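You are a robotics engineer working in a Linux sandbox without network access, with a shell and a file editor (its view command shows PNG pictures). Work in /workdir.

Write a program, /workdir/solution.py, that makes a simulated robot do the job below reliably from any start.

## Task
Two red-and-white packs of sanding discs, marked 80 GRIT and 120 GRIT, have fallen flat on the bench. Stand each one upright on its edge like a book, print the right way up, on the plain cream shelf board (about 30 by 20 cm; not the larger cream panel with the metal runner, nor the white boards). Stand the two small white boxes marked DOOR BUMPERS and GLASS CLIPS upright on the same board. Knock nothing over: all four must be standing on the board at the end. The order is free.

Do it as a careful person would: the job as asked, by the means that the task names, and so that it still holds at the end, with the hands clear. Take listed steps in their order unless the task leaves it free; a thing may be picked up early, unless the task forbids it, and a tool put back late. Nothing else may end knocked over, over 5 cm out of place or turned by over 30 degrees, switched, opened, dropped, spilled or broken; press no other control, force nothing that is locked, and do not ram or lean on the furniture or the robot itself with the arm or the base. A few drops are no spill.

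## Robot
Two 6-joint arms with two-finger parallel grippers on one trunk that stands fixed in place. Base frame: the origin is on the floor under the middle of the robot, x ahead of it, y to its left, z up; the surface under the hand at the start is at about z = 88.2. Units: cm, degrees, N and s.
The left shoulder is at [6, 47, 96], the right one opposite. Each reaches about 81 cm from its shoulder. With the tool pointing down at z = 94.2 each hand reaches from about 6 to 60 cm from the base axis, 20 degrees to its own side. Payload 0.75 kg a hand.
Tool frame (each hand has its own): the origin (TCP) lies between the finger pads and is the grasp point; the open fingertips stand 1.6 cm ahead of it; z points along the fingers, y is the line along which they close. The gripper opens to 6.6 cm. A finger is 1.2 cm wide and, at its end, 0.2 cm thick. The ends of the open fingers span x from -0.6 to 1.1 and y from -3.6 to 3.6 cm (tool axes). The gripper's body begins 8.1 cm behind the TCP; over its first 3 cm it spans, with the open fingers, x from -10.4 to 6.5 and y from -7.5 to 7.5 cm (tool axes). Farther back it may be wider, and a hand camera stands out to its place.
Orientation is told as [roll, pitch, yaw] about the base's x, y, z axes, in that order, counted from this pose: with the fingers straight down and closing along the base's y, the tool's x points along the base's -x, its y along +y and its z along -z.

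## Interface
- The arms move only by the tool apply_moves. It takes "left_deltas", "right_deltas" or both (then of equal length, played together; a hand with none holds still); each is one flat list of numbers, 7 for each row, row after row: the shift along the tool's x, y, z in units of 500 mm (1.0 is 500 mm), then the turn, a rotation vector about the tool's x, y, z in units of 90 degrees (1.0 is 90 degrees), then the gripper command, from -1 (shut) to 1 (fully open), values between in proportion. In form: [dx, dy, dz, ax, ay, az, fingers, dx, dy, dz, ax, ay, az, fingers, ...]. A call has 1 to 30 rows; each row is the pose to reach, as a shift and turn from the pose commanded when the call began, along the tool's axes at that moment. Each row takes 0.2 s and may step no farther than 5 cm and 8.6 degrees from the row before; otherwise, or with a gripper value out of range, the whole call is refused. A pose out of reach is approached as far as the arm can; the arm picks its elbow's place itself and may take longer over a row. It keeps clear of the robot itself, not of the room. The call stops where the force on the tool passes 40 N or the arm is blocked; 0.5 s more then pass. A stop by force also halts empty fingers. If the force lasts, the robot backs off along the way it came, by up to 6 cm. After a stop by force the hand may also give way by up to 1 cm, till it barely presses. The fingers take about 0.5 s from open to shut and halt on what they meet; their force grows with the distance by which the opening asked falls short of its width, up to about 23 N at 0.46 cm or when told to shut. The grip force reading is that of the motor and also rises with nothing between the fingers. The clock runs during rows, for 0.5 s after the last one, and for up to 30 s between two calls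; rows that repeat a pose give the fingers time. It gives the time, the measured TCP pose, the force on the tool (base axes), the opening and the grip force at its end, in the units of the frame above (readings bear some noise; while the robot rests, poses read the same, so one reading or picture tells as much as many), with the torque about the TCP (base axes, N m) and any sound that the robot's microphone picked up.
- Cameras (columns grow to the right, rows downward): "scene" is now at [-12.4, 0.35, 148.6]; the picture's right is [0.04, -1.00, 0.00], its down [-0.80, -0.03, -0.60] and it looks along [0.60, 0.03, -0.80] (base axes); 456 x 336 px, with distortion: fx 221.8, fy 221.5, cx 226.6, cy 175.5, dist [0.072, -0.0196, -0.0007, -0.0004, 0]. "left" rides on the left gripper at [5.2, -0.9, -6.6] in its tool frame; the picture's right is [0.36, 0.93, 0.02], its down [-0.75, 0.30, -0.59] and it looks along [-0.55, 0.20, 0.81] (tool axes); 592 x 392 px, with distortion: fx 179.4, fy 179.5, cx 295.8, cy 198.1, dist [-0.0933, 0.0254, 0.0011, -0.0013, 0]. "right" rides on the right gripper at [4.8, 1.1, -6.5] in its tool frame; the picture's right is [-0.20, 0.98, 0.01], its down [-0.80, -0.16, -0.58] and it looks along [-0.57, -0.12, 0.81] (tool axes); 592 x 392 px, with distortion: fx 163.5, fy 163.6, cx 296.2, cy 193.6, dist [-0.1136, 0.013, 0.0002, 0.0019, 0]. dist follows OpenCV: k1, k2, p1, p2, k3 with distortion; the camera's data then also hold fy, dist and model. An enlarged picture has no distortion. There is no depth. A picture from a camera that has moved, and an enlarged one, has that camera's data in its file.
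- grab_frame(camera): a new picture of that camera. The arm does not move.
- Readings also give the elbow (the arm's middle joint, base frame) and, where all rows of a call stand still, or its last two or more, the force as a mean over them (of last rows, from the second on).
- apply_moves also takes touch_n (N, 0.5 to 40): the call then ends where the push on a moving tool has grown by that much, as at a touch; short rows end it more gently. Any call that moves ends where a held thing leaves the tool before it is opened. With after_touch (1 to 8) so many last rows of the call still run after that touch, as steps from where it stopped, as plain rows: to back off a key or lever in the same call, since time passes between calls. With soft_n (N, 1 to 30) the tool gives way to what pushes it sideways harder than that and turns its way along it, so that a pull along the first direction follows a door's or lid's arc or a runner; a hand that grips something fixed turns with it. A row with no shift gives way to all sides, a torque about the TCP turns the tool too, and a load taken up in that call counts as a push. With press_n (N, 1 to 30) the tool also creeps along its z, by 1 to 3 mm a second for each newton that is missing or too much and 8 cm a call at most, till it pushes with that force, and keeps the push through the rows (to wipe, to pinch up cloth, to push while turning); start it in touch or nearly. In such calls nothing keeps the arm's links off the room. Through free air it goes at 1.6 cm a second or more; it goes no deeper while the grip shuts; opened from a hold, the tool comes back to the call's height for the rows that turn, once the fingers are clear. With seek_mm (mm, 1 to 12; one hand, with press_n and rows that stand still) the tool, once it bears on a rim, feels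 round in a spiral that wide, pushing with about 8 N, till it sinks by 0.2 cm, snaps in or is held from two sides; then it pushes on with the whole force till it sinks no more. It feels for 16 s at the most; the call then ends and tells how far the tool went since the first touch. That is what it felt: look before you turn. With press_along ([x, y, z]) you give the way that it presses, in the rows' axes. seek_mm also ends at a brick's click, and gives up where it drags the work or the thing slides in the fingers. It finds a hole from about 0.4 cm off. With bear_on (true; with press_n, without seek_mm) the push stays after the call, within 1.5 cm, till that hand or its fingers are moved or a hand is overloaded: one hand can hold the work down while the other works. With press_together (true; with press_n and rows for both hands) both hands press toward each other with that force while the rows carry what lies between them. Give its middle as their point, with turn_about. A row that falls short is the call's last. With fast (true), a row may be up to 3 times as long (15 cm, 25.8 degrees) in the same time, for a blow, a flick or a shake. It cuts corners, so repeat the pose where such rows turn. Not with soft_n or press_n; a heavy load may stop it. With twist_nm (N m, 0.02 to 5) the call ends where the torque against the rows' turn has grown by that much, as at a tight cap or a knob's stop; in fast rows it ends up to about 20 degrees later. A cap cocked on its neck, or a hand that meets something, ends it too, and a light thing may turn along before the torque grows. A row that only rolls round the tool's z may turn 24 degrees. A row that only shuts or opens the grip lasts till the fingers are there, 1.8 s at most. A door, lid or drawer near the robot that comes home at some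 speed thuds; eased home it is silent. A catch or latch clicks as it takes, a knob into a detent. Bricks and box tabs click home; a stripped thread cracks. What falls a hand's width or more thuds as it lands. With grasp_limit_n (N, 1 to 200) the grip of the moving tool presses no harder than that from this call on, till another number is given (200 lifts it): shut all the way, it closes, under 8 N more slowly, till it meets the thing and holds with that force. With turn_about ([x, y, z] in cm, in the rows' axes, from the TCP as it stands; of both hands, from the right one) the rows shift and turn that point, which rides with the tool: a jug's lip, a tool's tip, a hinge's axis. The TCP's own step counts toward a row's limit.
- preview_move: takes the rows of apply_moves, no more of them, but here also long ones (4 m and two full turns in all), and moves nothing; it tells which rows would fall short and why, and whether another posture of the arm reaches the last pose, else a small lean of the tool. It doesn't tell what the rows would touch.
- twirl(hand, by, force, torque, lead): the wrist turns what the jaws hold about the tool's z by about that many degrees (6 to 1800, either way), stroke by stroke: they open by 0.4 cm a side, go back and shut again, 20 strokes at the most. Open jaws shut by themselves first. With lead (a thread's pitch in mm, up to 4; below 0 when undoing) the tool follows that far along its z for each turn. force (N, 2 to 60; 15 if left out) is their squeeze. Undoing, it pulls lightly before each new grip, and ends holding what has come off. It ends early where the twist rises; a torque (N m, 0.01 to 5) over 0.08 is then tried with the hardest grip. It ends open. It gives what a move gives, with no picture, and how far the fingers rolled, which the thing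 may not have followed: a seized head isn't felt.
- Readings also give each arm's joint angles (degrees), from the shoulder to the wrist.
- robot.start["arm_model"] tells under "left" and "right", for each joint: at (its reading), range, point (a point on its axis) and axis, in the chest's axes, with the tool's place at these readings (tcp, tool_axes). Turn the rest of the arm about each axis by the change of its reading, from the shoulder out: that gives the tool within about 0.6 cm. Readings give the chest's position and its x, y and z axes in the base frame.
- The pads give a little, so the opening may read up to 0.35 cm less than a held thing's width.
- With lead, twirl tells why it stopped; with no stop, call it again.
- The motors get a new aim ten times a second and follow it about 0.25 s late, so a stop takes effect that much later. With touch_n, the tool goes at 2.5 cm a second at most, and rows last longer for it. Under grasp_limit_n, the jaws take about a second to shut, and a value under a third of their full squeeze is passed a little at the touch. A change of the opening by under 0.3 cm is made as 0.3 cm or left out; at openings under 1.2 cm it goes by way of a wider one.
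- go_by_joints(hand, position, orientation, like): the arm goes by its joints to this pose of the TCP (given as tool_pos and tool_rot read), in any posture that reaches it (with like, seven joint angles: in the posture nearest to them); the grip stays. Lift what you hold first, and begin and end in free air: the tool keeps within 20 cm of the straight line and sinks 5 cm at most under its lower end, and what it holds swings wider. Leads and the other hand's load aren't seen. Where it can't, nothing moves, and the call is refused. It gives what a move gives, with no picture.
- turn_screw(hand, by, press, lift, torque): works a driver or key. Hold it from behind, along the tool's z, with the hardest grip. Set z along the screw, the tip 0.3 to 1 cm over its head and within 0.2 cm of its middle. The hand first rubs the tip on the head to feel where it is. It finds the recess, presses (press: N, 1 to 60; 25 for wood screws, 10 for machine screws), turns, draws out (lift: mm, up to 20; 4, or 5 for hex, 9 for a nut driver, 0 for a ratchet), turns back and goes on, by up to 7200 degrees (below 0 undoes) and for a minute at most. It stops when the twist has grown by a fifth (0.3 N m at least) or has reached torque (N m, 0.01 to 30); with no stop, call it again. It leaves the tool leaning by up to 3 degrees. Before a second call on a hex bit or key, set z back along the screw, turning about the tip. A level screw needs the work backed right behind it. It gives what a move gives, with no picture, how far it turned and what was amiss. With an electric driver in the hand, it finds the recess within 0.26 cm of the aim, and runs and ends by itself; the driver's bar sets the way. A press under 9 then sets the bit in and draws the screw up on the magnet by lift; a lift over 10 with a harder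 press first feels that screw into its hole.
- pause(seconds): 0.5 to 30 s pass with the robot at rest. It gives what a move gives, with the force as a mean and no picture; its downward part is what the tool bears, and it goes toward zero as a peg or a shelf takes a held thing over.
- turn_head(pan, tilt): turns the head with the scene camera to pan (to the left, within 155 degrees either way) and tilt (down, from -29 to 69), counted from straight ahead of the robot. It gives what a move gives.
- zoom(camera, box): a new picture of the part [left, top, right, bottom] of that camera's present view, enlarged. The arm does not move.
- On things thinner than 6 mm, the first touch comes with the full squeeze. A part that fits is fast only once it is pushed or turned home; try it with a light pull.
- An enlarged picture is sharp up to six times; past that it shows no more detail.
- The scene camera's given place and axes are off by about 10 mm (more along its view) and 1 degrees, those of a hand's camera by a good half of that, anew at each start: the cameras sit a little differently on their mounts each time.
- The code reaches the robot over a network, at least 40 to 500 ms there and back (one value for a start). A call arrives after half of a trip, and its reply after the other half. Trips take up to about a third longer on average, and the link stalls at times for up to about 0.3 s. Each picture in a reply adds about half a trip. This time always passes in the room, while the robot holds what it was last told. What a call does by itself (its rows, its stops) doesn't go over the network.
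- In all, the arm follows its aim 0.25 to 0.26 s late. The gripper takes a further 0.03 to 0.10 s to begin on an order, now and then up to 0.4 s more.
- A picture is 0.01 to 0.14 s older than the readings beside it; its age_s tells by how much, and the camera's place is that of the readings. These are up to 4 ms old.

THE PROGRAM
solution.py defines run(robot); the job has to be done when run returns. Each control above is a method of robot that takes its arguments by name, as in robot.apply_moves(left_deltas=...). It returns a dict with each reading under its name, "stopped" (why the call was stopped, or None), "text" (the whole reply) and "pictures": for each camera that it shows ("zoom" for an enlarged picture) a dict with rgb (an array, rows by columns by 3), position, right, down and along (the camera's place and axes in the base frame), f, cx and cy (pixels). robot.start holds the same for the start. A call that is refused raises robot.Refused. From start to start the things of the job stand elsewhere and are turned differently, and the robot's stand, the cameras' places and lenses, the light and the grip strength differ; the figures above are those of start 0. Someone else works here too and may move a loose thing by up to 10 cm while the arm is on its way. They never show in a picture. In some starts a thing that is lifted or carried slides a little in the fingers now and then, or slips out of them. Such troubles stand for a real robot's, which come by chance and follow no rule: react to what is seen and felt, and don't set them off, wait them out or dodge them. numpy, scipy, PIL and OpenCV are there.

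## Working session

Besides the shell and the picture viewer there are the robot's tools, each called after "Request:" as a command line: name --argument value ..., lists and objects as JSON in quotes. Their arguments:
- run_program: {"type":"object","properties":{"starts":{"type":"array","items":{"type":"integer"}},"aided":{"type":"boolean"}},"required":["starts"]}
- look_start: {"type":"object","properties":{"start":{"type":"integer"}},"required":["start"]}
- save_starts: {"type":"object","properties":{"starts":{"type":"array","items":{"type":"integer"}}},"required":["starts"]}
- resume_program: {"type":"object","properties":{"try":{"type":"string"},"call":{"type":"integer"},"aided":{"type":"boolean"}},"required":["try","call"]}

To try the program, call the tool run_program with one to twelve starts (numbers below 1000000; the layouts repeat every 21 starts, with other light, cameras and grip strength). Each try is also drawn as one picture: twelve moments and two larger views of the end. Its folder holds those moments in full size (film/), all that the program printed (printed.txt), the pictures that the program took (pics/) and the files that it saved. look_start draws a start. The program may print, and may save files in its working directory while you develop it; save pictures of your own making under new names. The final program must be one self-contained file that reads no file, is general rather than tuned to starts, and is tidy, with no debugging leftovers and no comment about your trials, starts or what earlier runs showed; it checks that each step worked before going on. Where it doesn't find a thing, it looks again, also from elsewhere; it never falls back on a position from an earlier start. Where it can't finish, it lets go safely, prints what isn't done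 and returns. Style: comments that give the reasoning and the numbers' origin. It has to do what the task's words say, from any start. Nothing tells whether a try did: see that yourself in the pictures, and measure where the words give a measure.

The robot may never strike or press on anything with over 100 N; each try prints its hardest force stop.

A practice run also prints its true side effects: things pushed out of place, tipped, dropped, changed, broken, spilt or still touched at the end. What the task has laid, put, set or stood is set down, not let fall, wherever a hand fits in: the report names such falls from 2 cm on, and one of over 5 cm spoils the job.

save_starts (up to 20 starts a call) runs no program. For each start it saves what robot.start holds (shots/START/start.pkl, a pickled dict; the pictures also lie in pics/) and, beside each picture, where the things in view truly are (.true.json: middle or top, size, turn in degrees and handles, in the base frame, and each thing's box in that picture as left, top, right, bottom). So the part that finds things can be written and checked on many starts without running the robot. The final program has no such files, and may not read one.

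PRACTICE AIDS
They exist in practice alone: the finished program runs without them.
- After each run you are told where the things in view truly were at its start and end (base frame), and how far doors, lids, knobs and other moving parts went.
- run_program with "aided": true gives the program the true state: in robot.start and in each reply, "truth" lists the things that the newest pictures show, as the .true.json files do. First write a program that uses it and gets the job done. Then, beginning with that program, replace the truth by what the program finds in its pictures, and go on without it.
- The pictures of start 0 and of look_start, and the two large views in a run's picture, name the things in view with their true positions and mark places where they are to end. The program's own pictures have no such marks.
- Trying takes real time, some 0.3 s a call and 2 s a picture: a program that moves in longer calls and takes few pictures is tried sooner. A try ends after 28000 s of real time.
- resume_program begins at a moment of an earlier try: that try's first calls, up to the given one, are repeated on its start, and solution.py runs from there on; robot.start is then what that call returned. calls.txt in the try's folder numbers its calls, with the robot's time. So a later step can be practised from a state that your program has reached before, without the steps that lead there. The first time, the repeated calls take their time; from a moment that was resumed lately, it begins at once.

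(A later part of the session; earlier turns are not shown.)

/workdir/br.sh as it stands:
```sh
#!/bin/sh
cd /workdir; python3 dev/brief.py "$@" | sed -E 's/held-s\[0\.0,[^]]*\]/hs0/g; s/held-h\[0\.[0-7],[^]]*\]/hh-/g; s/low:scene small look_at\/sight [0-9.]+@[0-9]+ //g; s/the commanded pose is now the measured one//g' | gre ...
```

Request:
run_program --starts '[99,86,89,92,95,97,103]'

```text
start 99: the program ran to its end; ended at 381 s after 228 calls; force stops 0; side effects: none; picture: runs/018_start99/film.png
truly, at the start (base frame, cm): sanding disc pack middle [38.7, 31.1, 88.7], turned -85.0 degrees; adjustable shelf middle [54.0, 5.9, 88.2], turned -85.0 degrees; sanding disc pack middle [43.5, -22.7, 88.7], turned -85.0 degrees; hardware kit box middle [64.7, -26.5, 93.3], turned 5.0 degrees; hardware kit box middle [60.5, 31.1, 93.3], turned -83.0 degrees
truly, at the end (base frame, cm): sanding disc pack middle [51.6, 16.3, 95.7], turned -175.0 degrees; adjustable shelf middle [54.0, 5.9, 88.2], turned -85.0 degrees; sanding disc pack middle [48.4, 0.5, 95.7], turned -84.0 degrees; hardware kit box middle [58.6, -4.5, 95.1], turned 5.0 degrees; hardware kit box middle [58.4, 7.6, 95.1], turned -84.0 degrees; cordless drill direction switch middle [68.1, 61.9, 110.4], turned to -25.0 degrees (shut -25.0, open 25.0); slab drawer front middle [53.2, -72.9, 88.3], turned -85.0 degrees; cordless drill middle [75.2, 62.0, 101.0], turned 1.0 degrees; carpenter pencil middle [36.6, 84.1, 87.7], turned 95.0 degrees; bar pull middle [42.6, 84.6, 87.8], turned -85.0 degrees
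truly, parts that move: cordless drill direction switch turns from -25 (shut) to 25 (open) degrees: -25 at the start, -25 to -25 on the way, -25 at the end; impact driver direction switch turns from -25 (shut) to 25 (open) degrees: -25 at the start, -25 to -25 on the way, -25 at the end; right runner screw slides from 0 (shut) to 12 (open) mm: 0 at the start, 0 to 0 on the way, 0 at the end; hinge mounting plate slides from 0 (shut) to 12 (open) mm: -0 at the start, -0 to -0 on the way, -0 at the end; front hinge plate screw slides from 0 (shut) to 12 (open) mm: 0 at the start, 0 to 0 on the way, 0 at the end; back hinge plate screw slides from 0 (shut) to 12 (open) mm: 0 at the start, 0 to 0 on the way, 0 at the end; drawer runner rail slides from 0 (shut) to 12 (open) mm: -0 at the start, -0 to -0 on the way, -0 at the end; impact driver trigger slides from 0 (shut) to 8 (open) mm: -0 at the start, -0 to -0 on the way, -0 at the end
Done: both packs and both boxes stand upright on the board.

start 86: the program ran to its end; ended at 319 s after 226 calls; force stops 0; side effects: none; picture: runs/018_start86/film.png
truly, at the start (base frame, cm): sanding disc pack middle [36.6, 20.0, 89.5], turned -89.0 degrees; adjustable shelf middle [51.8, -9.9, 89.0], turned -86.0 degrees; sanding disc pack middle [41.6, -34.6, 89.5], turned -84.0 degrees; hardware kit box middle [56.9, -33.8, 93.6], turned -155.0 degrees; hardware kit box middle [69.5, 13.5, 93.6], turned 13.0 degrees
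truly, at the end (base frame, cm): sanding disc pack middle [45.4, -6.6, 96.4], turned -86.0 degrees; adjustable shelf middle [51.8, -9.9, 89.0], turned -86.0 degrees; sanding disc pack middle [51.4, -21.9, 96.4], turned 3.0 degrees; hardware kit box middle [55.0, -10.9, 95.4], turned -101.0 degrees; hardware kit box middle [54.5, 0.8, 95.4], turned 4.0 degrees; carpenter pencil middle [32.3, 72.0, 88.4], turned 96.0 degrees; cordless drill direction switch middle [64.3, 50.5, 111.2], turned to -25.0 degrees (shut -25.0, open 25.0); bar pull middle [38.3, 72.7, 88.6], turned -84.0 degrees; cordless drill middle [71.4, 50.8, 101.7], turned 2.0 degrees; cordless drill trigger middle [68.5, 50.7, 102.9], slid to -0.0 (shut 0.0, open 0.8); battery pack middle [66.9, 50.7, 90.6], turned 2.0 degrees; cabinet knob middle [65.6, -61.5, 89.5], turned -131.0 degrees
truly, parts that move: cordless drill direction switch turns from -25 (shut) to 25 (open) degrees: -25 at the start, -25 to -25 on the way, -25 at the end; toggle clamp lever turns from 0 (shut) to 80 (open) degrees: 80 at the start, 80 to 80 on the way, 80 at the end; hinge mounting plate slides from 0 (shut) to 12 (open) mm: -0 at the start, -0 to -0 on the way, -0 at the end; drawer runner rail slides from 0 (shut) to 12 (open) mm: -0 at the start, -0 to -0 on the way, -0 at the end; front hinge plate screw slides from 0 (shut) to 12 (open) mm: 0 at the start, 0 to 0 on the way, 0 at the end; left runner screw slides from 0 (shut) to 12 (open) mm: 12 at the start, 12 to 12 on the way, 12 at the end; left dowel slides from 0 (shut) to 14 (open) mm: -0 at the start, -0 to -0 on the way, -0 at the end; right dowel slides from 0 (shut) to 14 (open) mm: -0 at the start, -0 to -0 on the way, -0 at the end
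Done: both packs and both boxes stand upright on the board.

start 89: the program ran to its end; ended at 459 s after 260 calls; force stops 0; side effects: none; picture: runs/018_start89/film.png
truly, at the start (base frame, cm): sanding disc pack middle [34.1, 33.1, 88.7], turned -95.0 degrees; adjustable shelf middle [42.4, 4.7, 88.0], turned -89.0 degrees; sanding disc pack middle [29.6, -20.7, 88.7], turned -95.0 degrees; hardware kit box middle [51.1, -30.0, 92.5], turned 161.0 degrees; hardware kit box middle [67.4, 24.9, 92.5], turned 41.0 degrees
truly, at the end (base frame, cm): 
truly, parts that move: toggle clamp lever turns from 0 (shut) to 80 (open) degrees: 80 at the start, 80 to 80 on the way, 80 at the end; cordless drill direction switch turns from -25 (shut) to 25 (open) degrees: -25 at the start, -25 to -25 on the way, -25 at the end; hinge mounting plate slides from 0 (shut) to 12 (open) mm: -0 at the start, -0 to -0 on the way, -0 at the end; impact driver direction switch turns from -25 (shut) to 25 (open) degrees: -25 at the start, -25 to -25 on the way, -25 at the end; front hinge plate screw slides from 0 (shut) to 12 (open) mm: 0 at the start, 0 to 0 on the way, 0 at the end; right dowel slides from 0 (shut) to 14 (open) mm: -0 at the start, -0 to -0 on the way, -0 at the end; drawer runner rail slides from 0 (shut) to 12 (open) mm: -0 at the start, -0 to -0 on the way, -0 at the end; back hinge plate screw slides from 0 (shut) to 12 (open) mm: 0 at the start, 0 to 0 on the way, 0 at the end
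Trouble with a pack of sanding discs: it has been moved. Looking again.
Done: both packs and both boxes stand upright on the board.

start 92: the program ran to its end; ended at 472 s after 303 calls; force stops 0; side effects: none; picture: runs/018_start92/film.png
truly, at the start (base frame, cm): sanding disc pack middle [36.3, 27.5, 90.6], turned -80.0 degrees; adjustable shelf middle [41.2, -7.1, 89.9], turned 1.0 degrees; sanding disc pack middle [31.2, -26.6, 90.6], turned -94.0 degrees; hardware kit box middle [55.9, 24.8, 94.5], turned 56.0 degrees; hardware kit box middle [45.6, -28.3, 94.5], turned -71.0 degrees; hinge mounting plate middle [68.0, -8.3, 91.1], slid to -0.0 (shut 0.0, open 1.2); impact driver direction switch middle [66.0, -42.0, 112.0], turned to -25.0 degrees (shut -25.0, open 25.0); impact driver middle [70.5, -41.5, 102.6], turned 6.0 degrees
truly, at the end (base frame, cm): sanding disc pack middle [29.1, -6.2, 98.0], turned 90.0 degrees; adjustable shelf middle [41.2, -7.1, 89.9], turned 1.0 degrees; sanding disc pack middle [38.8, -7.0, 98.0], turned 91.0 degrees; hardware kit box middle [49.4, -1.1, 96.3], turned 1.0 degrees; hardware kit box middle [49.6, -11.4, 96.3], turned 1.0 degrees; cabinet knob middle [52.1, -54.9, 90.4], turned -53.0 degrees; slab drawer front middle [36.6, -77.7, 89.9], turned -76.0 degrees; impact driver direction switch middle [66.0, -42.0, 112.0], turned to -25.0 degrees (shut -25.0, open 25.0); cordless drill direction switch middle [68.9, 53.5, 112.0], turned to -25.0 degrees (shut -25.0, open 25.0); cabinet knob middle [56.8, -64.8, 90.4], turned -100.0 degrees; carpenter pencil middle [41.3, 80.4, 89.3], turned -94.0 degrees; impact driver middle [70.5, -41.5, 102.6], turned 6.0 degrees; bar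 pull middle [47.3, 80.0, 89.5], turned -94.0 degrees; cordless drill middle [75.9, 52.5, 102.6], turned -8.0 degrees; battery pack middle [68.6, -59.0, 91.5], turned 24.0 degrees
truly, parts that move: hinge mounting plate slides from 0 (shut) to 12 (open) mm: -0 at the start, -0 to -0 on the way, -0 at the end; impact driver direction switch turns from -25 (shut) to 25 (open) degrees: -25 at the start, -25 to -25 on the way, -25 at the end; impact driver trigger slides from 0 (shut) to 8 (open) mm: -0 at the start, -0 to -0 on the way, -0 at the end; cordless drill direction switch turns from -25 (shut) to 25 (open) degrees: -25 at the start, -25 to -25 on the way, -25 at the end; cordless drill trigger slides from 0 (shut) to 8 (open) mm: -0 at the start, -0 to -0 on the way, -0 at the end; toggle clamp lever turns from 0 (shut) to 80 (open) degrees: 80 at the start, 80 to 80 on the way, 80 at the end; front hinge plate screw slides from 0 (shut) to 12 (open) mm: 0 at the start, 0 to 0 on the way, 0 at the end; left runner screw slides from 0 (shut) to 12 (open) mm: 12 at the start, 12 to 12 on the way, 12 at the end
Trouble with a pack of sanding discs: it doesn't stay put in the fingers. Looking again.
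Trouble with a pack of sanding discs: it has been moved. Looking again.
Done: both packs and both boxes stand upright on the board.

start 95: the program ran to its end; ended at 349 s after 221 calls; force stops 0; side effects: none; picture: runs/018_start95/film.png
truly, at the start (base frame, cm): sanding disc pack middle [29.0, 15.2, 88.9], turned -93.0 degrees; adjustable shelf middle [35.1, -13.4, 88.4], turned 87.0 degrees; sanding disc pack middle [29.7, -41.2, 88.9], turned -120.0 degrees; hardware kit box middle [45.5, -36.0, 92.8], turned -92.0 degrees; hardware kit box middle [61.8, 2.7, 92.8], turned -87.0 degrees; impact driver direction switch middle [61.4, -53.1, 110.5], turned to -25.0 degrees (shut -25.0, open 25.0); cordless drill direction switch middle [62.5, 42.4, 110.5], turned to -25.0 degrees (shut -25.0, open 25.0); carpenter pencil middle [34.4, 68.8, 87.8], turned 87.0 degrees; impact driver middle [65.9, -52.5, 101.1], turned 7.0 degrees; bar pull middle [40.4, 68.5, 88.0], turned -93.0 degrees; cordless drill middle [69.5, 41.5, 101.1], turned -7.0 degrees; cordless drill trigger middle [66.6, 41.9, 102.2], slid to -0.0 (shut 0.0, open 0.8); hinge mounting plate middle [56.9, -17.8, 89.6], slid to -0.0 (shut 0.0, open 1.2); cabinet knob middle [51.0, -61.9, 88.8], turned -39.0 degrees; back hinge plate screw middle [59.2, -16.7, 90.8], slid to 0.0 (shut 0.0, open 1.2); battery pack middle [64.0, -52.7, 90.0], turned 7.0 degrees
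truly, at the end (base frame, cm): sanding disc pack middle [41.1, -7.3, 96.3], turned -93.0 degrees; adjustable shelf middle [35.1, -13.4, 88.4], turned 88.0 degrees; sanding disc pack middle [28.8, -19.0, 96.3], turned 88.0 degrees; hardware kit box middle [39.4, -22.0, 94.6], turned -93.0 degrees; hardware kit box middle [30.4, -5.0, 94.6], turned -93.0 degrees; impact driver direction switch middle [61.4, -53.1, 110.5], turned to -25.0 degrees (shut -25.0, open 25.0); carpenter pencil middle [34.4, 68.8, 87.8], turned 87.0 degrees; bar pull middle [40.4, 68.5, 88.0], turned -93.0 degrees; cordless drill direction switch middle [62.5, 42.4, 110.5], turned to -25.0 degrees (shut -25.0, open 25.0); impact driver middle [65.9, -52.5, 101.1], turned 7.0 degrees; cabinet knob middle [51.0, -61.9, 88.8], turned -39.0 degrees; cordless drill middle [69.5, 41.5, 101.1], turned -7.0 degrees; cabinet knob middle [54.8, -67.3, 88.8], turned -36.0 degrees; battery pack middle [64.0, -52.7, 90.0], turned 7.0 degrees; battery pack middle [63.9, 77.1, 102.5], turned -173.0 degrees; sander switch middle [60.8, 76.7, 94.0], turned to -25.0 degrees (shut -25.0, open 25.0)
truly, parts that move: impact driver direction switch turns from -25 (shut) to 25 (open) degrees: -25 at the start, -25 to -25 on the way, -25 at the end; cordless drill direction switch turns from -25 (shut) to 25 (open) degrees: -25 at the start, -25 to -25 on the way, -25 at the end; cordless drill trigger slides from 0 (shut) to 8 (open) mm: -0 at the start, -0 to -0 on the way, -0 at the end; hinge mounting plate slides from 0 (shut) to 12 (open) mm: -0 at the start, -0 to -0 on the way, -0 at the end; back hinge plate screw slides from 0 (shut) to 12 (open) mm: 0 at the start, 0 to 0 on the way, 0 at the end;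 sander switch turns from -25 (shut) to 25 (open) degrees: -25 at the start, -25 to -25 on the way, -25 at the end; impact driver trigger slides from 0 (shut) to 8 (open) mm: -0 at the start, -0 to -0 on the way, -0 at the end; left runner screw slides from 0 (shut) to 12 (open) mm: 12 at the start, 12 to 12 on the way, 12 at the end
Done: both packs and both boxes stand upright on the board.

start 97: the program ran to its end; ended at 394 s after 258 calls; force stops 0; side effects: none; picture: runs/018_start97/film.png
truly, at the start (base frame, cm): sanding disc pack middle [27.9, 22.7, 90.2], turned -86.0 degrees; adjustable shelf middle [34.4, -2.2, 89.5], turned 91.0 degrees; sanding disc pack middle [31.6, -31.2, 90.2], turned -86.0 degrees; hardware kit box middle [46.0, -31.8, 94.2], turned 158.0 degrees; hardware kit box middle [67.5, 14.4, 94.2], turned 2.0 degrees; impact driver direction switch middle [67.6, -41.0, 111.7], turned to -25.0 degrees (shut -25.0, open 25.0); hinge mounting plate middle [63.0, -5.6, 90.7], slid to -0.0 (shut 0.0, open 1.2); impact driver middle [72.0, -39.9, 102.3], turned 14.0 degrees; cabinet knob middle [54.2, -52.4, 90.1], turned -106.0 degrees; impact driver trigger middle [71.7, -40.0, 103.4], slid to -0.0 (shut 0.0, open 0.8); battery pack middle [70.1, -40.4, 91.1], turned 14.0 degrees; cabinet side panel middle [71.4, -9.8, 89.5], turned -85.0 degrees
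truly, at the end (base frame, cm): sanding disc pack middle [34.3, 8.7, 98.0], turned 1.0 degrees; adjustable shelf middle [34.4, -2.2, 89.5], turned 91.0 degrees; sanding disc pack middle [34.6, -12.6, 98.0], turned 2.0 degrees; hardware kit box middle [30.3, -3.8, 96.0], turned -179.0 degrees; hardware kit box middle [41.1, -1.1, 96.0], turned -89.0 degrees; cordless drill direction switch middle [57.0, 53.8, 111.7], turned to -25.0 degrees (shut -25.0, open 25.0); cordless drill middle [64.1, 53.8, 102.3], turned 0.0 degrees; bar pull middle [36.5, 73.8, 89.2], turned -102.0 degrees; cabinet knob middle [54.2, -52.4, 90.1], turned -106.0 degrees; battery pack middle [59.6, 53.8, 91.1], turned 0.0 degrees; impact driver direction switch middle [67.6, -41.0, 111.7], turned to -25.0 degrees (shut -25.0, open 25.0); slab drawer front middle [41.5, -80.6, 89.6], turned -90.0 degrees; carpenter pencil middle [23.9, 80.6, 89.0], turned -80.0 degrees; cabinet knob middle [61.4, -63.5, 90.1], turned -47.0 degrees; impact driver middle [72.0, -39.9, 102.3], turned 14.0 degrees; battery pack middle [54.2, 88.5, 103.6], turned -166.0 degrees
truly, parts that move: impact driver direction switch turns from -25 (shut) to 25 (open) degrees: -25 at the start, -25 to -25 on the way, -25 at the end; hinge mounting plate slides from 0 (shut) to 12 (open) mm: -0 at the start, -0 to -0 on the way, -0 at the end; impact driver trigger slides from 0 (shut) to 8 (open) mm: -0 at the start, -0 to -0 on the way, -0 at the end; cordless drill direction switch turns from -25 (shut) to 25 (open) degrees: -25 at the start, -25 to -25 on the way, -25 at the end; cordless drill trigger slides from 0 (shut) to 8 (open) mm: -0 at the start, -0 to -0 on the way, -0 at the end; toggle clamp lever turns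 from 0 (shut) to 80 (open) degrees: 80 at the start, 80 to 80 on the way, 80 at the end; drawer runner rail slides from 0 (shut) to 12 (open) mm: -0 at the start, -0 to -0 on the way, -0 at the end; front hinge plate screw slides from 0 (shut) to 12 (open) mm: 0 at the start, 0 to 0 on the way, 0 at the end
Trouble with a small box: it has slipped out of the fingers. Looking again.
Trouble with a pack of sanding discs: it has been moved. Looking again.
Done: both packs and both boxes stand upright on the board.

start 103: the program ran to its end; ended at 306 s after 190 calls; force stops 0; side effects: none; picture: runs/018_start103/film.png
truly, at the start (base frame, cm): sanding disc pack middle [26.7, 22.5, 89.4], turned -90.0 degrees; adjustable shelf middle [34.0, -2.0, 88.8], turned -2.0 degrees; sanding disc pack middle [26.3, -31.5, 89.4], turned -90.0 degrees; hardware kit box middle [42.9, -27.6, 93.5], turned 49.0 degrees; hardware kit box middle [46.7, 19.3, 93.5], turned 173.0 degrees; hinge mounting plate middle [62.7, -7.6, 90.1], slid to -0.0 (shut 0.0, open 1.2); impact driver middle [66.8, -43.4, 101.6], turned 10.0 degrees; impact driver trigger middle [66.5, -43.5, 102.7], slid to -0.0 (shut 0.0, open 0.8); cabinet side panel middle [70.5, -12.9, 88.8], turned -93.0 degrees
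truly, at the end (base frame, cm): sanding disc pack middle [29.2, 3.9, 96.9], turned -2.0 degrees; adjustable shelf middle [34.0, -2.0, 88.8], turned -2.0 degrees; sanding disc pack middle [37.9, -8.1, 96.9], turned -1.0 degrees; hardware kit box middle [23.3, -5.4, 95.3], turned 88.0 degrees; hardware kit box middle [43.5, 1.1, 95.3], turned 88.0 degrees; cordless drill direction switch middle [59.0, 51.3, 111.0], turned to -25.0 degrees (shut -25.0, open 25.0); cordless drill middle [66.1, 50.7, 101.6], turned -4.0 degrees; cabinet knob middle [48.7, -55.9, 89.4], turned -49.0 degrees; impact driver direction switch middle [62.3, -44.2, 111.0], turned to -25.0 degrees (shut -25.0, open 25.0); slab drawer front middle [35.4, -74.0, 88.9], turned -76.0 degrees; carpenter pencil middle [27.0, 74.1, 88.3], turned -96.0 degrees; impact driver middle [66.8, -43.4, 101.6], turned 10.0 degrees; bar pull middle [37.0, 80.1, 88.5], turned -79.0 degrees; cabinet knob middle [53.3, -69.5, 89.4], turned -144.0 degrees; impact driver trigger middle [66.5, -43.5, 102.7], slid to -0.0 (shut 0.0, open 0.8); battery pack middle [61.6, 51.1, 90.4], turned -4.0 degrees
truly, parts that move: hinge mounting plate slides from 0 (shut) to 12 (open) mm: -0 at the start, -0 to -0 on the way, -0 at the end; impact driver trigger slides from 0 (shut) to 8 (open) mm: -0 at the start, -0 to -0 on the way, -0 at the end; cordless drill direction switch turns from -25 (shut) to 25 (open) degrees: -25 at the start, -25 to -25 on the way, -25 at the end; impact driver direction switch turns from -25 (shut) to 25 (open) degrees: -25 at the start, -25 to -25 on the way, -25 at the end; cordless drill trigger slides from 0 (shut) to 8 (open) mm: -0 at the start, -0 to -0 on the way, -0 at the end; toggle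 clamp lever turns from 0 (shut) to 80 (open) degrees: 80 at the start, 80 to 80 on the way, 80 at the end; front hinge plate screw slides from 0 (shut) to 12 (open) mm: 0 at the start, 0 to 0 on the way, 0 at the end; left runner screw slides from 0 (shut) to 12 (open) mm: 12 at the start, 12 to 12 on the way, 12 at the end
Done: both packs and both boxes stand upright on the board.
```

```bash
cd /workdir && ls && ./br.sh runs/018_start92 | head -60 && wc -l src/*.py
```

```text
__pycache__
br.sh
dev
e1.py
e2.py
e3.py
e4.py
e5.py
e6.py
e7.py
e8.py
lg.sh
mk.sh
mont.py
pics
runs
shots
solution.py
src
src_013
src_015
src_016
src_018
src_old
start0
states
t1.py
t10.py
t11.py
t12.py
t13.py
t14.py
t15.py
t16.py
t17.py
t18.py
t19.py
t2.py
t20.py
t21.py
t22.py
t23.py
t24.py
t25.py
t26.py
t27.py
t28.py
t29.py
t3.py
t30.py
t31.py
t4.py
t5.py
t6.py
t7.py
t8.py
t9.py
tools.pkl
tt.py
v
== 018_start92 push@12 | small:l,-70,c2.5@30 hs0@45 hs0@50 | small:r,-28,c0.4@68 slide@110 | pack:r,-42,c6.6@127 !move the way is out of reach@140 replan !move the way is out of reach@143 replan !move the way is out of reach@146 replan !move the way is out of reach@149 replan !move the way is out of reach@152 replan !move the way is out of reach@155 replan !move the way is out of reach@158 replan !move the way is out of reach@161 replan !move the way is out of reach@164 replan !move the way is out of reach@167 replan !advance it doesn't stay put in the fingers@178 | pack:l,-35,c2.9@186 held-s[0.9,-0.2,-0.9,-0.1,0.1,0.7,-0.3]@204 slide@228 low:hand pack sight/g 0.59@233 low:scene pack look_at/sight 0.00@234 !sight it has been moved@234 low:scene pack look_at/follow 0.00@238 slide@245 | pack:r,21,c1.5@262 held-s[0.9,-1.1,0.1,0.8,-0.7,0.1,-0.4]@280 real 634 cpu 43
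  158 src/a_geometry.py
  356 src/b_vision.py
  272 src/c_arm.py
  260 src/d_bench.py
  420 src/e_plan.py
  230 src/f_job.py
 1696 total
```

```bash
cd /workdir && cat src/f_job.py
```

```text
# ----------------------------------------------------------------------------------------------
# The job. Each round looks at the whole bench, takes one step with one carton, and parks the arm,
# so whatever has been moved or has slipped is simply found where it now is.
# ----------------------------------------------------------------------------------------------

# How far a pose may be off, as three shifts along the tool's axes and three turns about them.
ARM_UNKNOWN = (1.5, 1.5, 1.5, 4, 4, 4)
ARM_SIGHTED = (0.3, 0.3, 0.3, 1, 1, 1)
ARM_MOVED_ON = (0.8, 0.8, 0.8, 2, 2, 2)
IN_HAND = (1.3, 0.3, 1.3, 1.5, 15, 1.5)     # it can slide and swing between the pads
BEARING = 3     # N on a carton that is slid; the joints' friction adds about 5 N to it


def sight(bench, arm, thing, sigma):
    """Checks that a thing is still in its place, and corrects the arm by where its camera sees it."""
    seen, support = fit_near(arm.look().looking_past(bench.things, thing), thing, sigma, arm.pose)
    now = bench.look_at(thing)
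    if now is None:     # gone, or only hidden behind the arm
        moved = support < 0.7 or gap(seen, thing.pose)[0] > 1 + 2 * sigma[0]
    else:
        moved = gap(now, thing.pose)[0] > 0.6 or gap(now, thing.pose)[1] > 4
    if moved:
        raise Trouble('it has been moved')
    if support > 0.7:
        arm.learn(thing.pose @ inverse(seen) @ arm.pose)
    return support > 0.7


def come_before(bench, arm, thing, pose):
    """Brings the tool to a pose that is just clear of a thing, guided by the hand's camera."""
    arm.swing_to(hover(pose))
    if not sight(bench, arm, thing, ARM_UNKNOWN):
        raise Trouble("the hand's camera doesn't see it")
    arm.move_to(pose, 1.5)
    sight(bench, arm, thing, ARM_SIGHTED)
    arm.settle(pose)


def slide(bench, thing, shove):
    arm = shove.arm
    come_before(bench, arm, thing, shifted(shove.way[0], UP))
    arm.step_to(shifted(shove.way[0], 0.2 * UP))
    arm.play(np.array([arm.aim] * 8), press_n=BEARING)
    arm.move(shove.way, 0.6, press_n=BEARING)
    thing.pose = shifted(thing.pose, (shove.way[-1] - shove.way[0])[:3, 3])
    arm.move_to(shifted(arm.pose, 3 * UP), 1.0)


def push_round(bench, thing, shove):
    arm = shove.arm
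    arm.grip(0)
    come_before(bench, arm, thing, shove.way[0])
    arm.move(shove.way, 0.4)
    arm.move(shove.way[::-1], 1.0)


def take(bench, thing, grasp):
    """Goes round a thing step by step, watching that the hand keeps up, and shuts the fingers on it."""
    arm, before = grasp.arm, backed(grasp.entry, way_out(grasp.hold, thing.size))
    come_before(bench, arm, thing, before)
    try:
        for pose in sweep(before, grasp.entry)[1:]:
            arm.step_to(pose)
            if gap(arm.pose, pose)[0] > 0.9:
                raise Trouble('the hand is held back')
        if thing.lies_flat:
            arm.move(sweep(grasp.entry, grasp.start @ grasp.hold), 1.0)
        arm.grip(0)
        if abs(arm.opening - thing.size[1]) > 0.8:
            raise Trouble('it is not between the fingers')
    except Trouble:
        arm.grip(FULL_OPENING)
        arm.move_to(before, 1.0)
        raise


def watch_held(bench, arm, thing):
    """Brings a held thing's pose up to date; tells whether either camera saw it.

    The hand's camera shows how it sits in the fingers. The scene camera shows where the hand has
    truly brought it, but is the poorer judge of the distance along its own line of sight.
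    """
    near, support = fit_near(arm.look(), thing, IN_HAND, arm.pose)
    in_hand = support > 0.7
    if in_hand:
        thing.pose = near
    far = bench.look_at(thing, ARM_MOVED_ON if in_hand else IN_HAND, arm.pose)
    if far is not None:
        ray = unit(far[:3, 3] - bench.whole.pose[:3, 3])
        thing.pose = shifted(far, (0.9 if in_hand else 0.3) * (thing.middle - far[:3, 3]) @ ray * ray)
        if in_hand:
            arm.offset += thing.middle - near[:3, 3]
    return in_hand or far is not None


def carry(bench, thing, grasp, way, queue):
    """Brings a held thing over its place.

    It is looked at before it crosses the board's rim, and at the end. If it has slid in the
    fingers, or the board has been moved, the rest of the way is planned anew.
    """
    arm, hold = grasp.arm, grasp.hold
    for _ in range(10):
        at_rim = bench.board.separation(thing.at(shifted(way, -CARRY * UP))) < 2.5
        stop = at_rim.argmax() or len(way) - 1
        with suppress(Trouble):     # the look that follows tells what has happened
            arm.move_to(way[0] @ hold, 1.2)
            arm.move(way[:stop + 1] @ hold, 2.0)
        thing.pose = arm.pose @ inverse(hold)
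        if not arm.is_holding:
            raise Trouble('it has slipped out of the fingers')
        seen = watch_held(bench, arm, thing)
        hold, way = inverse(thing.pose) @ arm.pose, way[stop:]
        cm, degrees = gap(thing.pose, way[0])
        if bench.board_has_moved() or cm > 1.2 or degrees > 7:
            as_held = [Grasp(arm, hold, arm.pose, thing.pose, 0)]
            plan = plan_placing(bench, {**queue, thing: as_held}) or plan_standing_nearby(bench, thing, as_held)
            if plan is None:
                raise Trouble("it can't be brought on as it is held now")
            _, way = plan
        elif len(way) == 1:
            arm.settle(way[0] @ hold)
            thing.pose = way[0]
            return
        elif not seen:      # it may have slid down as far as the bench, so it needs the board's height more
            way = shifted(way, BOARD.size[2] * UP)
    raise Trouble("it doesn't stay put in the fingers")


def set_down(bench, arm, thing):
    """Lowers a held thing till it is borne: the hand then sinks no more."""
    hold, heights = inverse(thing.pose) @ arm.pose, []
    for _ in range(40):
        try:
            arm.step_to(shifted(arm.pose, -np.clip(thing.bottom - bench.shelf - 1, 0.45, 1.2) * UP))
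        except Trouble:     # after a stop the robot may have backed off, so the count begins anew
            heights = []
        thing.pose = arm.pose @ inverse(hold)
        heights.append(arm.pose[2, 3])
        borne = len(heights) > 2 and heights[-3] - heights[-1] < 0.33
        if borne or not arm.is_holding or thing.bottom < bench.level - 1.5:
            break
    with suppress(Trouble):
        arm.follow([aim_for(arm.joints, 0)], 1.0)       # stop pressing


def let_go(arm):
    """Opens the fingers and draws them back by more than the deepest hold, as far as the arm can."""
    arm.grip(FULL_OPENING)
    ways = (sweep(arm.pose, backed(arm.pose, cm)) for cm in (8, 6, 4, 2))
    way = next((way for way in ways if arm.can_follow(way)), None)
    if way is not None:
        arm.move(way, 1.2)


def move_carton(bench, queue, grasp, way):
    thing, arm = next(iter(queue)), grasp.arm
    take(bench, thing, grasp)
    try:
        carry(bench, thing, grasp, way, queue)
    finally:
        if arm.is_holding:
            set_down(bench, arm, thing)
            with suppress(Trouble):
                let_go(arm)
        bench.expect_at_rest(thing)


def advance(bench, todo, shoves, failures):
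    """One step toward standing the first of these things on the board.

    The more a thing has been shoved, the sooner it is taken as it is. The more often it has
    given trouble, the more the choice of grasp is left to chance, so as not to repeat a failure.
    """
    queue = {}
    for thing in todo:
        grasps = grasps_of(bench, thing, bench.obstacles(thing))
        cost = grasps[0].cost - 1.5 * shoves[thing] if grasps else np.inf
        shove = (plan_sliding if thing.lies_flat else plan_turning)(bench, thing) if cost > 2.5 else None
        if shove and shove.cost < cost:
            if thing is todo[0]:
                shoves[thing] += 1
                (slide if thing.lies_flat else push_round)(bench, thing, shove)
                return
            grasps = shove.grasps
        for grasp in grasps:
            grasp.cost += max(failures[thing] - 1, 0) * RANDOM.random()
        queue[thing] = with_second_grasps(bench, thing, grasps)
    move_carton(bench, *plan_move(bench, queue))


def get_clear(arm):
    """Parks an empty hand, open. A move that is stopped on the way is tried again."""
    for _ in range(3):
        with suppress(Trouble):
            if not arm.is_parked:
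                arm.park()
            if arm.asked < FULL_OPENING:
                arm.grip(FULL_OPENING)
            return


def run(robot):
    arms = [Arm(robot, side) for side in ('left', 'right')]
    bench, rounds, shoves, failures = Bench(robot, arms), Counter(), Counter(), Counter()
    while True:
        for arm in arms:
            get_clear(arm)
        if not bench.survey():
            print("Not done: the shelf board or the bench's edge can't be found.")
            return
        # The boxes go first, and the farthest first: the tall packs would be in their way.
        # A thing that keeps giving trouble makes way for the others, and is given up in the end.
        left = [thing for thing in bench.things if not bench.stands_on_board(thing)]
        todo = sorted((thing for thing in left if rounds[thing] < 14), key=lambda thing: (
            failures[thing] // 5, thing.kind is PACK, -shoves[thing], -thing.middle[0]))
        if not todo:
            break
        rounds[todo[0]] += 1
        try:
            advance(bench, todo, shoves, failures)
        except Trouble as trouble:
            failures[todo[0]] += 1
            print(f'Trouble with a {todo[0].kind.name}: {trouble}. Looking again.')
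    for thing in bench.missing:
        print(f"Not done: a {thing.kind.name} can't be found.")
    for thing in left:
        print(f'Not done: a {thing.kind.name} is not standing on the board.')
    if not left and not bench.missing:
        print('Done: both packs and both boxes stand upright on the board.')
```

```bash
cd /workdir && cat lg.sh; ./lg.sh 018_92 125 150 | cut -c1-220 | head -80
```

```text
#!/bin/sh
# lg.sh 012_9 from to [pattern]
awk -v a=$2 -v b=$3 '{ if (match($0,/^\[[0-9]+\]/)) k=substr($0,2,RLENGTH-2)+0; if (k>=a && k<=b) print }' /workdir/runs/$(echo $1 | sed s/_/_start/)/log.txt | grep -E "${4:-.}" | tr -s ' ' | cut -c1-150 | head -40
[125] fit_near scene pack look_at/follow support 0.98 [ 0.43 -0.16 0. ] [0. 0. 0.4]
[126] fit_near scene small look_at/follow support 0.92 [ 0.01 -0. 0. ] [ 0. -0. -0.]
[127] fit_near scene small look_at/follow support 0.98 [ 0. -0. 0.] [-0. -0. 0.1]
[127] plan_placing (<right slant -42 tip [2.67 5.64] pitch 4 cost 6.6>, arr(34, 4, 4))
[127] > take <pack [33.2 27.56 90.76] yaw -79.3 up [-0. 1. -0.]> <right slant -42 tip [2.67 5.64] pitch 4 cost 6.6>
[130] fit_near hand pack sight/g support 0.89 [-0.44 -0.27 -0.66] [-0.8 -1. 0.1]
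[131] fit_near scene pack look_at/sight support 0.94 [-0.01 0.02 -0. ] [-0. 0. -0.2]
[132] move [0.18 0.01 0.14] [-0.2 0.2 0. ] F [-3.3, -20.1, 7.3] w 6.59 q [ 82. 51. 75. -132. 41. 56.]
[133] fit_near hand pack sight/g support 0.95 [ 0.09 -0.26 0.05] [ 0.3 -0.6 -0.5]
[134] fit_near scene pack look_at/sight support 0.98 [-0.01 0.02 -0. ] [-0. 0. -0.2]
[135] step_to [ 0.15 -0.07 -0.11] [ 0.2 -0.2 -0. ] F [2.0, 8.2, 4.2] w 6.59 z 91.99
[136] step_to [ 0.07 -0.03 -0.12] [-0. -0. -0.1] F [-4.3, -22.3, 6.0] w 6.59 z 91.93
[137] step_to [ 0.03 -0.03 -0.03] [-0.1 -0. -0.1] F [-4.9, -23.7, 5.2] w 6.59 z 91.96
[138] step_to [0. 0.01 0.04] [-0.1 -0. -0.2] F [-5.5, -24.8, 5.7] w 6.59 z 91.97
[139] move [ 0.01 -0.04 0.1 ] [ 0.3 -0.2 -0.2] F [2.7, 6.8, 4.1] w 6.59 q [ 80. 57. 64. -130. 37. 52.]
[140] grip F [1.5, 1.4, 1.9] w 3.12
[140] TROUBLE in move the way is out of reach
[141] fit_near hand pack watch_held/carry support 0.93 [0.27 0.26 0.09] [ 0.5 -0.9 0.1]
[142] fit_near scene pack look_at/watch_held support 0.97 [-0.22 -0.25 0.1 ] [-0.5 0.7 -0.2]
[143] fit_near scene shelf look_at/follow support 1.00 [ 0.01 -0. -0. ] [0. 0. 0.]
[143] plan_placing (<right slant -42 tip [2.89 5.94] pitch 4 cost 0.0>, arr(34, 4, 4))
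[143] TROUBLE in move the way is out of reach
[144] fit_near hand pack watch_held/carry support 0.91 [-0. 0. 0.01] [ 0.5 -0.7 0.3]
[145] fit_near scene pack look_at/watch_held support 0.98 [-0.12 -0.07 0.15] [-0.5 0.7 -0.3]
[146] fit_near scene shelf look_at/follow support 1.00 [-0.01 0. -0. ] [ 0. -0. 0.]
[146] plan_placing (<right slant -42 tip [2.9 5.93] pitch 3 cost 0.0>, arr(33, 4, 4))
[146] TROUBLE in move the way is out of reach
[147] fit_near hand pack watch_held/carry support 0.89 [-0. 0.02 0.01] [ 0.6 -0.8 0.4]
[148] fit_near scene pack look_at/watch_held support 0.98 [-0.11 -0.09 0.13] [-0.6 0.8 -0.4]
[149] fit_near scene shelf look_at/follow support 0.99 [ 0. -0. 0.] [ 0. -0. -0.]
[149] plan_placing (<right slant -42 tip [2.92 5.94] pitch 3 cost 0.0>, arr(34, 4, 4))
[149] TROUBLE in move the way is out of reach
[150] fit_near hand pack watch_held/carry support 0.91 [ 0.01 -0.01 0. ] [ 0.6 -0.8 0.3]
```

```bash
cd /workdir && cat src/c_arm.py
```

```text
# ----------------------------------------------------------------------------------------------
# The arms. Ways are worked out in joint angles, so that every row is known to be within reach.
# Joints here are waist, shoulder, elbow, forearm roll, wrist pitch and wrist roll, all counted
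# in the right arm's sense.
# ----------------------------------------------------------------------------------------------

# From robot.start["arm_model"]: the distances between the joints, and the upper arm's crank.
UPPER_ARM, FOREARM, HAND, CRANK = 30.59, 30.0, 19.97, 11.25
# The joints' ranges, cut short of the straight wrist, where a small step of the tool needs a large
# one of the joints, and of the stretched elbow, where friction alone reads as 40 N and stops a move.
LOWEST = np.array([-174, -103, 42, -174, 5, -174])
HIGHEST = np.array([174, 69, 168, 174, 125, 174])
# From readings set against commands: each joint sags by so much, and friction makes it trail by
# so much. The shoulder's figures are those at 50 cm of reach, and grow in proportion to it.
SAG, STICTION = np.array([0, 1.3, 0.45, 0.1, -0.1, 0]), np.array([0.2, 0.95, 0.5, 0.25, 0.3, 0.2])
FINGERS_DOWN = np.diag([-1.0, 1.0, -1.0])
FULL_OPENING = 6.6
SQUEEZE = 15        # N; ten times a carton's weight, and two thirds of the full grip
TIP = np.array([0.35, 0, 1.6])      # midway between the fingertips, from FINGER_OUTLINE


class Trouble(Exception):
    """A step didn't work out; the bench has to be looked at afresh."""


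def forward(joints):
    """The tool's pose, counted from the shoulder, for one set of joint angles or many."""
    waist, shoulder, elbow, roll, pitch, twist = np.moveaxis(joints, -1, 0)
    upper, fore = (about(UP, waist) @ about(Y, shoulder + bend) for bend in (CRANK, elbow))
    tool = fore @ about(UP, roll) @ about(Y, pitch) @ about(UP, twist)
    return frame(tool, (UPPER_ARM * upper + FOREARM * fore + HAND * tool)[..., 2])


def backward(pose):
    """Joint angles for one pose or many, counted from the shoulder; stretched if out of reach."""
    def acos(value):
        return np.degrees(np.arccos(np.clip(value, -1, 1)))

    def atan(y, x):
        return np.degrees(np.arctan2(y, x))

    wrist = pose[..., :3, 3] - HAND * pose[..., :3, 2]
    span = np.linalg.norm(wrist, axis=-1)
    waist = atan(wrist[..., 1], wrist[..., 0])
    shoulder = (acos(wrist[..., 2] / span) - CRANK
                - acos((UPPER_ARM ** 2 + span ** 2 - FOREARM ** 2) / (2 * UPPER_ARM * span)))
    elbow = acos((span ** 2 - UPPER_ARM ** 2 - FOREARM ** 2) / (2 * UPPER_ARM * FOREARM)) + CRANK
    rest = about(Y, -shoulder - elbow) @ about(UP, -waist) @ pose[..., :3, :3]
    return np.stack([waist, shoulder, elbow, atan(rest[..., 1, 2], rest[..., 0, 2]),
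                     acos(rest[..., 2, 2]), atan(rest[..., 2, 1], -rest[..., 2, 0])], -1)


def leeway(joints):
    """Degrees to the nearest joint limit; below 0 if out of reach.

    The last degrees of a stretching elbow add little reach, so they count for less.
    """
    return np.minimum((joints - LOWEST) * (1, 1, 0.6, 1, 1, 1), HIGHEST - joints).min(-1)


def aim_for(joints, sense):
    """What to command for the joints to end at these angles, each turning in that sense (-1 to 1)."""
    reach = np.linalg.norm(forward(joints)[..., :2, 3], axis=-1, keepdims=True)
    return joints + np.where(np.arange(6) == 1, reach / 50, 1) * (STICTION * sense - SAG)


def block_points(low, high, step=2.5):
    return grid(*[np.linspace(a, b, int(np.ceil((b - a) / step)) + 1) for a, b in zip(low, high)])


# The hand's bulk in tool axes, from the robot's description and from pictures of it: the rail
# that carries the fingers, the bracket on its back and the wrist.
HAND_PARTS = [block_points((-3.2, -7.5, -12), (3.2, 7.5, -8.1)),
              block_points((-10.4, -2.6, -14), (-3.2, 2.6, -8.1)),
              block_points((-3.3, -3.3, -23), (3.3, 3.3, -12), 4)]
# A finger is a wedge: (z, half its width, inner face, outer face), y counted from the pad.
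FINGER = np.array([(TIP[0] + side * half, y, z) for side in (-1, 0, 1) for z, half, *faces in
                   ((1.6, 0.5, 0, 0.3), (0, 0.95, 0.15, 0.75), (-2, 1.55, 0.35, 1.4),
                    (-4.5, 2.4, 0.6, 2.4), (-8, 2.4, 0.6, 2.4)) for y in faces])
# For quick estimates: the open fingers' ends, their roots and the rail as three blocks.
HAND_BLOCKS = [Thing(None, size, frame(np.eye(3), z * UP))
               for size, z in (((3, 9.2, 3.6), -0.2), ((4.8, 11.4, 4), -6), ((6.4, 15, 4), -10))]


class Arm:
    """One arm. Poses given to it are true ones, in the frame of the scene camera's survey.

    The readings are off by a fixed angle in each joint, and the survey by a shift. Both are
    learned from what the hand's camera sees.
    """

    def __init__(self, robot, side):
        self.robot, self.side = robot, side
        start = robot.start
        self.shoulder = np.add(start['chest position'], start['arm_model'][side]['point'][1])
        # Parked, the hand hangs 28 cm over the bench, out of the scene camera's way.
        self.parked = np.array([15.0 if side == 'left' else -15.0, -15, 85, 0, 110, 0])
        self.bias, self.offset, self.sightings = np.zeros(6), np.zeros(3), []
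        self.read(start)
        self.aim, self.asked = self.joints, FULL_OPENING
        view = View(start['pictures'][side], camera_pose(start['pictures'][side]))
        self.white = view.white
        self.mount, _ = fit_mount(view, inverse(self.pose) @ view.pose, self.opening)
        self.hand = np.vstack(self.hand_parts(FULL_OPENING))

    def read(self, reply):
        rotation = Rotation.from_euler('xyz', reply[self.side + '_tool_rot'], degrees=True).as_matrix()
        self.joints = backward(frame(rotation @ FINGERS_DOWN, reply[self.side + '_tool_pos'] - self.shoulder))
        self.opening = reply[self.side + '_gripper_width']

    def pose_at(self, joints):
        return shifted(forward(joints + self.bias), self.shoulder + self.offset)

    def joints_for(self, pose):
        return backward(shifted(pose, -self.shoulder - self.offset)) - self.bias

    @property
    def pose(self):
        return self.pose_at(self.joints)

    def learn(self, true_pose):
        """Takes in that the tool is truly at this pose now."""
        self.sightings.append((self.joints, true_pose))
        sigma = np.array([1.2, 0.7, 0.7, 3, 2.5, 4, 1.5, 1.5, 1.5])     # biases, then the shift

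        def misfit(x):
            self.bias, self.offset = np.split(x * sigma, [6])
            errors = [x]
            for reading, seen in self.sightings:
                pose = self.pose_at(reading)
                trust = 2 if seen is true_pose else 1
                errors += [trust * (pose - seen)[:3, 3] / 0.4,
                           trust * turn_vector(pose[:3, :3] @ seen[:3, :3].T) / 1.4]
            return np.concatenate(errors)

        misfit(least_squares(misfit, np.r_[self.bias, self.offset] / sigma, ftol=1e-3).x)
        self.offset += (true_pose - self.pose)[:3, 3]       # exact where it is needed next

    def hand_parts(self, opening):
        finger = FINGER + opening / 2 * Y
        camera = placed(self.mount, CORNERS * 1.0 - 0.8 * UP)     # a small cube behind its lens
        return [finger, finger * MIRROR, camera] + HAND_PARTS

    def parts(self):
        """Points of the hand's and the arm's parts as they are now, each part roughly convex."""
        tool, shoulder = self.pose, self.shoulder + self.offset
        wrist = tool[:3, 3] - HAND * tool[:3, 2]
        elbow = shoulder + UPPER_ARM * (about(UP, self.joints[0]) @ about(Y, self.joints[1] + CRANK))[:, 2]
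        links = [(np.linspace(a, b, 7)[:, None] + 2.6 * CORNERS).reshape(-1, 3)
                 for a, b in ((wrist, elbow), (elbow, shoulder))]
        return [placed(tool, part) for part in self.hand_parts(self.opening)] + links

    def room_to_body(self, joints):
        """How far the hand is from where the robot would halt it, for its deck or the arm's base.

        As preview_move tells, the deck begins 11.8 cm under the shoulder and ends 12.5 cm ahead
        of it, and the base takes up 10 cm round it.
        """
        x, y, z = np.moveaxis(placed(forward(joints), self.hand), -1, 0)
        return np.minimum(np.maximum(z + 11.8, x - 12.5), np.hypot(x, y) - 10).min(-1)

    def can_follow(self, poses, spare=0):
        """Whether the tool can go through these poses with so many degrees to spare."""
        joints = self.joints_for(poses)
        return (leeway(joints).min() > spare and abs(np.diff(joints, axis=0)).max() < 30
                and self.room_to_body(joints).min() > spare / 10)

    def view_of(self, picture):
        view = View(picture, self.pose @ self.mount, self.white)
        hide_fingers(view, self.mount, self.opening)
        return view

    def look(self):
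        return self.view_of(self.robot.grab_frame(camera=self.side)['pictures'][self.side])

    def play(self, rows, **options):
        """One call of apply_moves through these joint angles."""
        steps = inverse(forward(self.aim)) @ forward(rows)
        numbers = np.c_[steps[:, :3, 3] / 50, turn_vector(steps[:, :3, :3]) / 90,
                        np.full(len(rows), 2 * self.asked / FULL_OPENING - 1)]
        if 'press_n' in options:
            options['press_along'] = (-self.pose[2, :3]).tolist()       # straight down
        try:
            reply = self.robot.apply_moves(**{self.side + '_deltas': numbers.ravel().tolist()}, **options)
        except self.robot.Refused as refusal:
            raise Trouble(f'a move was refused ({refusal})') from refusal
        self.read(reply)
        self.aim = rows[-1]
        if reply['stopped'] or 'out of reach' in reply['text']:
            self.aim = self.joints      # the robot then counts the next rows from where it has got to
            raise Trouble('the arm was stopped' if reply['stopped'] else 'the arm fell short')

    def follow(self, way, pace, **options):
        """Moves through a list of joint angles, at `pace` cm a row or less."""
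        way = np.vstack([self.aim, np.clip(way, LOWEST, HIGHEST)])
        fine = np.vstack([np.linspace(a, b, int(abs(b - a).max() / 2) + 2) for a, b in zip(way, way[1:])])
        cm, degrees = gap(forward(fine[:-1]), forward(fine[1:]))
        swing = min(7.8, 2.6 * pace)        # a row may turn the tool by 8.6 degrees at most
        # A large joint that swings fast reads as a force on the tool, and would stop the call.
        joint = (abs(np.diff(fine, axis=0)) / (0.7, 0.7, 0.7, 1.2, 1.2, 1.2)).max(1)
        done = np.r_[0, np.cumsum(np.max([cm / pace, degrees / swing, joint / swing], axis=0))]
        steps = np.r_[0.5, np.ones(max(0, int(np.ceil(done[-1] - 1)))), 0.5]     # ease in and out
        marks = np.cumsum(steps) / steps.sum() * done[-1]
        rows = np.column_stack([np.interp(marks, done, column) for column in fine.T])
        for first in range(0, len(rows), 30):
            self.play(rows[first:first + 30], **options)

    def move(self, poses, pace, **options):
        """Moves the tool through poses that lie close together."""
        if not self.can_follow(poses, -1):
            raise Trouble('the way is out of reach')
        joints = self.joints_for(poses)
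        sense = np.clip(20 * unit(np.diff(joints, axis=0)), -1, 1)
        self.follow(aim_for(joints, np.vstack([sense[0], sense])), pace, **options)

    def move_to(self, pose, pace):
        self.move(sweep(self.pose, pose), pace)

    def step_to(self, pose):
        """A short step from where the tool is read to be. Joints that turn back first take up their slack."""
        step = self.joints_for(pose) - self.joints
        sense = np.sign(step) * (abs(step) > 0.08)
        taut = aim_for(self.joints, 0.85 * sense)
        taut = np.where(sense * (taut - self.aim) > 0, taut, self.aim)
        self.follow([taut, taut + step], 0.7)

    def settle(self, pose):
        for _ in range(3):
            cm, degrees = gap(self.pose, pose)
            if cm < 0.22 and degrees < 1:
                return
            self.step_to(pose)
        if gap(self.pose, pose)[0] > 1:
            raise Trouble('the hand is held back')

    def grip(self, opening):
        self.asked = opening
        self.play(np.array([self.aim] * 3), grasp_limit_n=SQUEEZE)

    @property
    def is_holding(self):
        return self.asked == 0 and self.opening > 2       # the thinnest carton is 3 cm

    def raised(self, joints):
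        """The same posture with the forearm as high as when parked."""
        return np.r_[joints[0], self.parked[1:3], joints[3:]]

    def way_up(self, pose):
        """From a pose to 12 cm over it, or as high as the arm reaches."""
        ways = (sweep(pose, shifted(pose, cm * UP)) for cm in (12, 8, 4))
        return next((way for way in ways if self.can_follow(way, 2)), sweep(pose, pose))

    def swing_to(self, pose):
        """From the parked place: round at that height, then down."""
        joints = self.joints_for(self.way_up(pose)[::-1])
        self.follow([self.raised(joints[0]), *joints], 4.0)

    @property
    def is_parked(self):
        return np.allclose(self.aim, self.parked)

    def park(self):
        joints = self.joints_for(self.way_up(self.pose_at(self.aim)))
        self.follow([*joints, self.raised(joints[-1]), self.parked], 4.5)
        # Rows count from the pose last commanded, which can't be read. This call sets it outright.
        pose = shifted(forward(self.parked), self.shoulder)
        angles = Rotation.from_matrix(pose[:3, :3] @ FINGERS_DOWN).as_euler('xyz', degrees=True)
        with suppress(self.robot.Refused):
            self.read(self.robot.go_by_joints(hand=self.side, position=pose[:3, 3].tolist(),
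                                              orientation=angles.tolist()))
```

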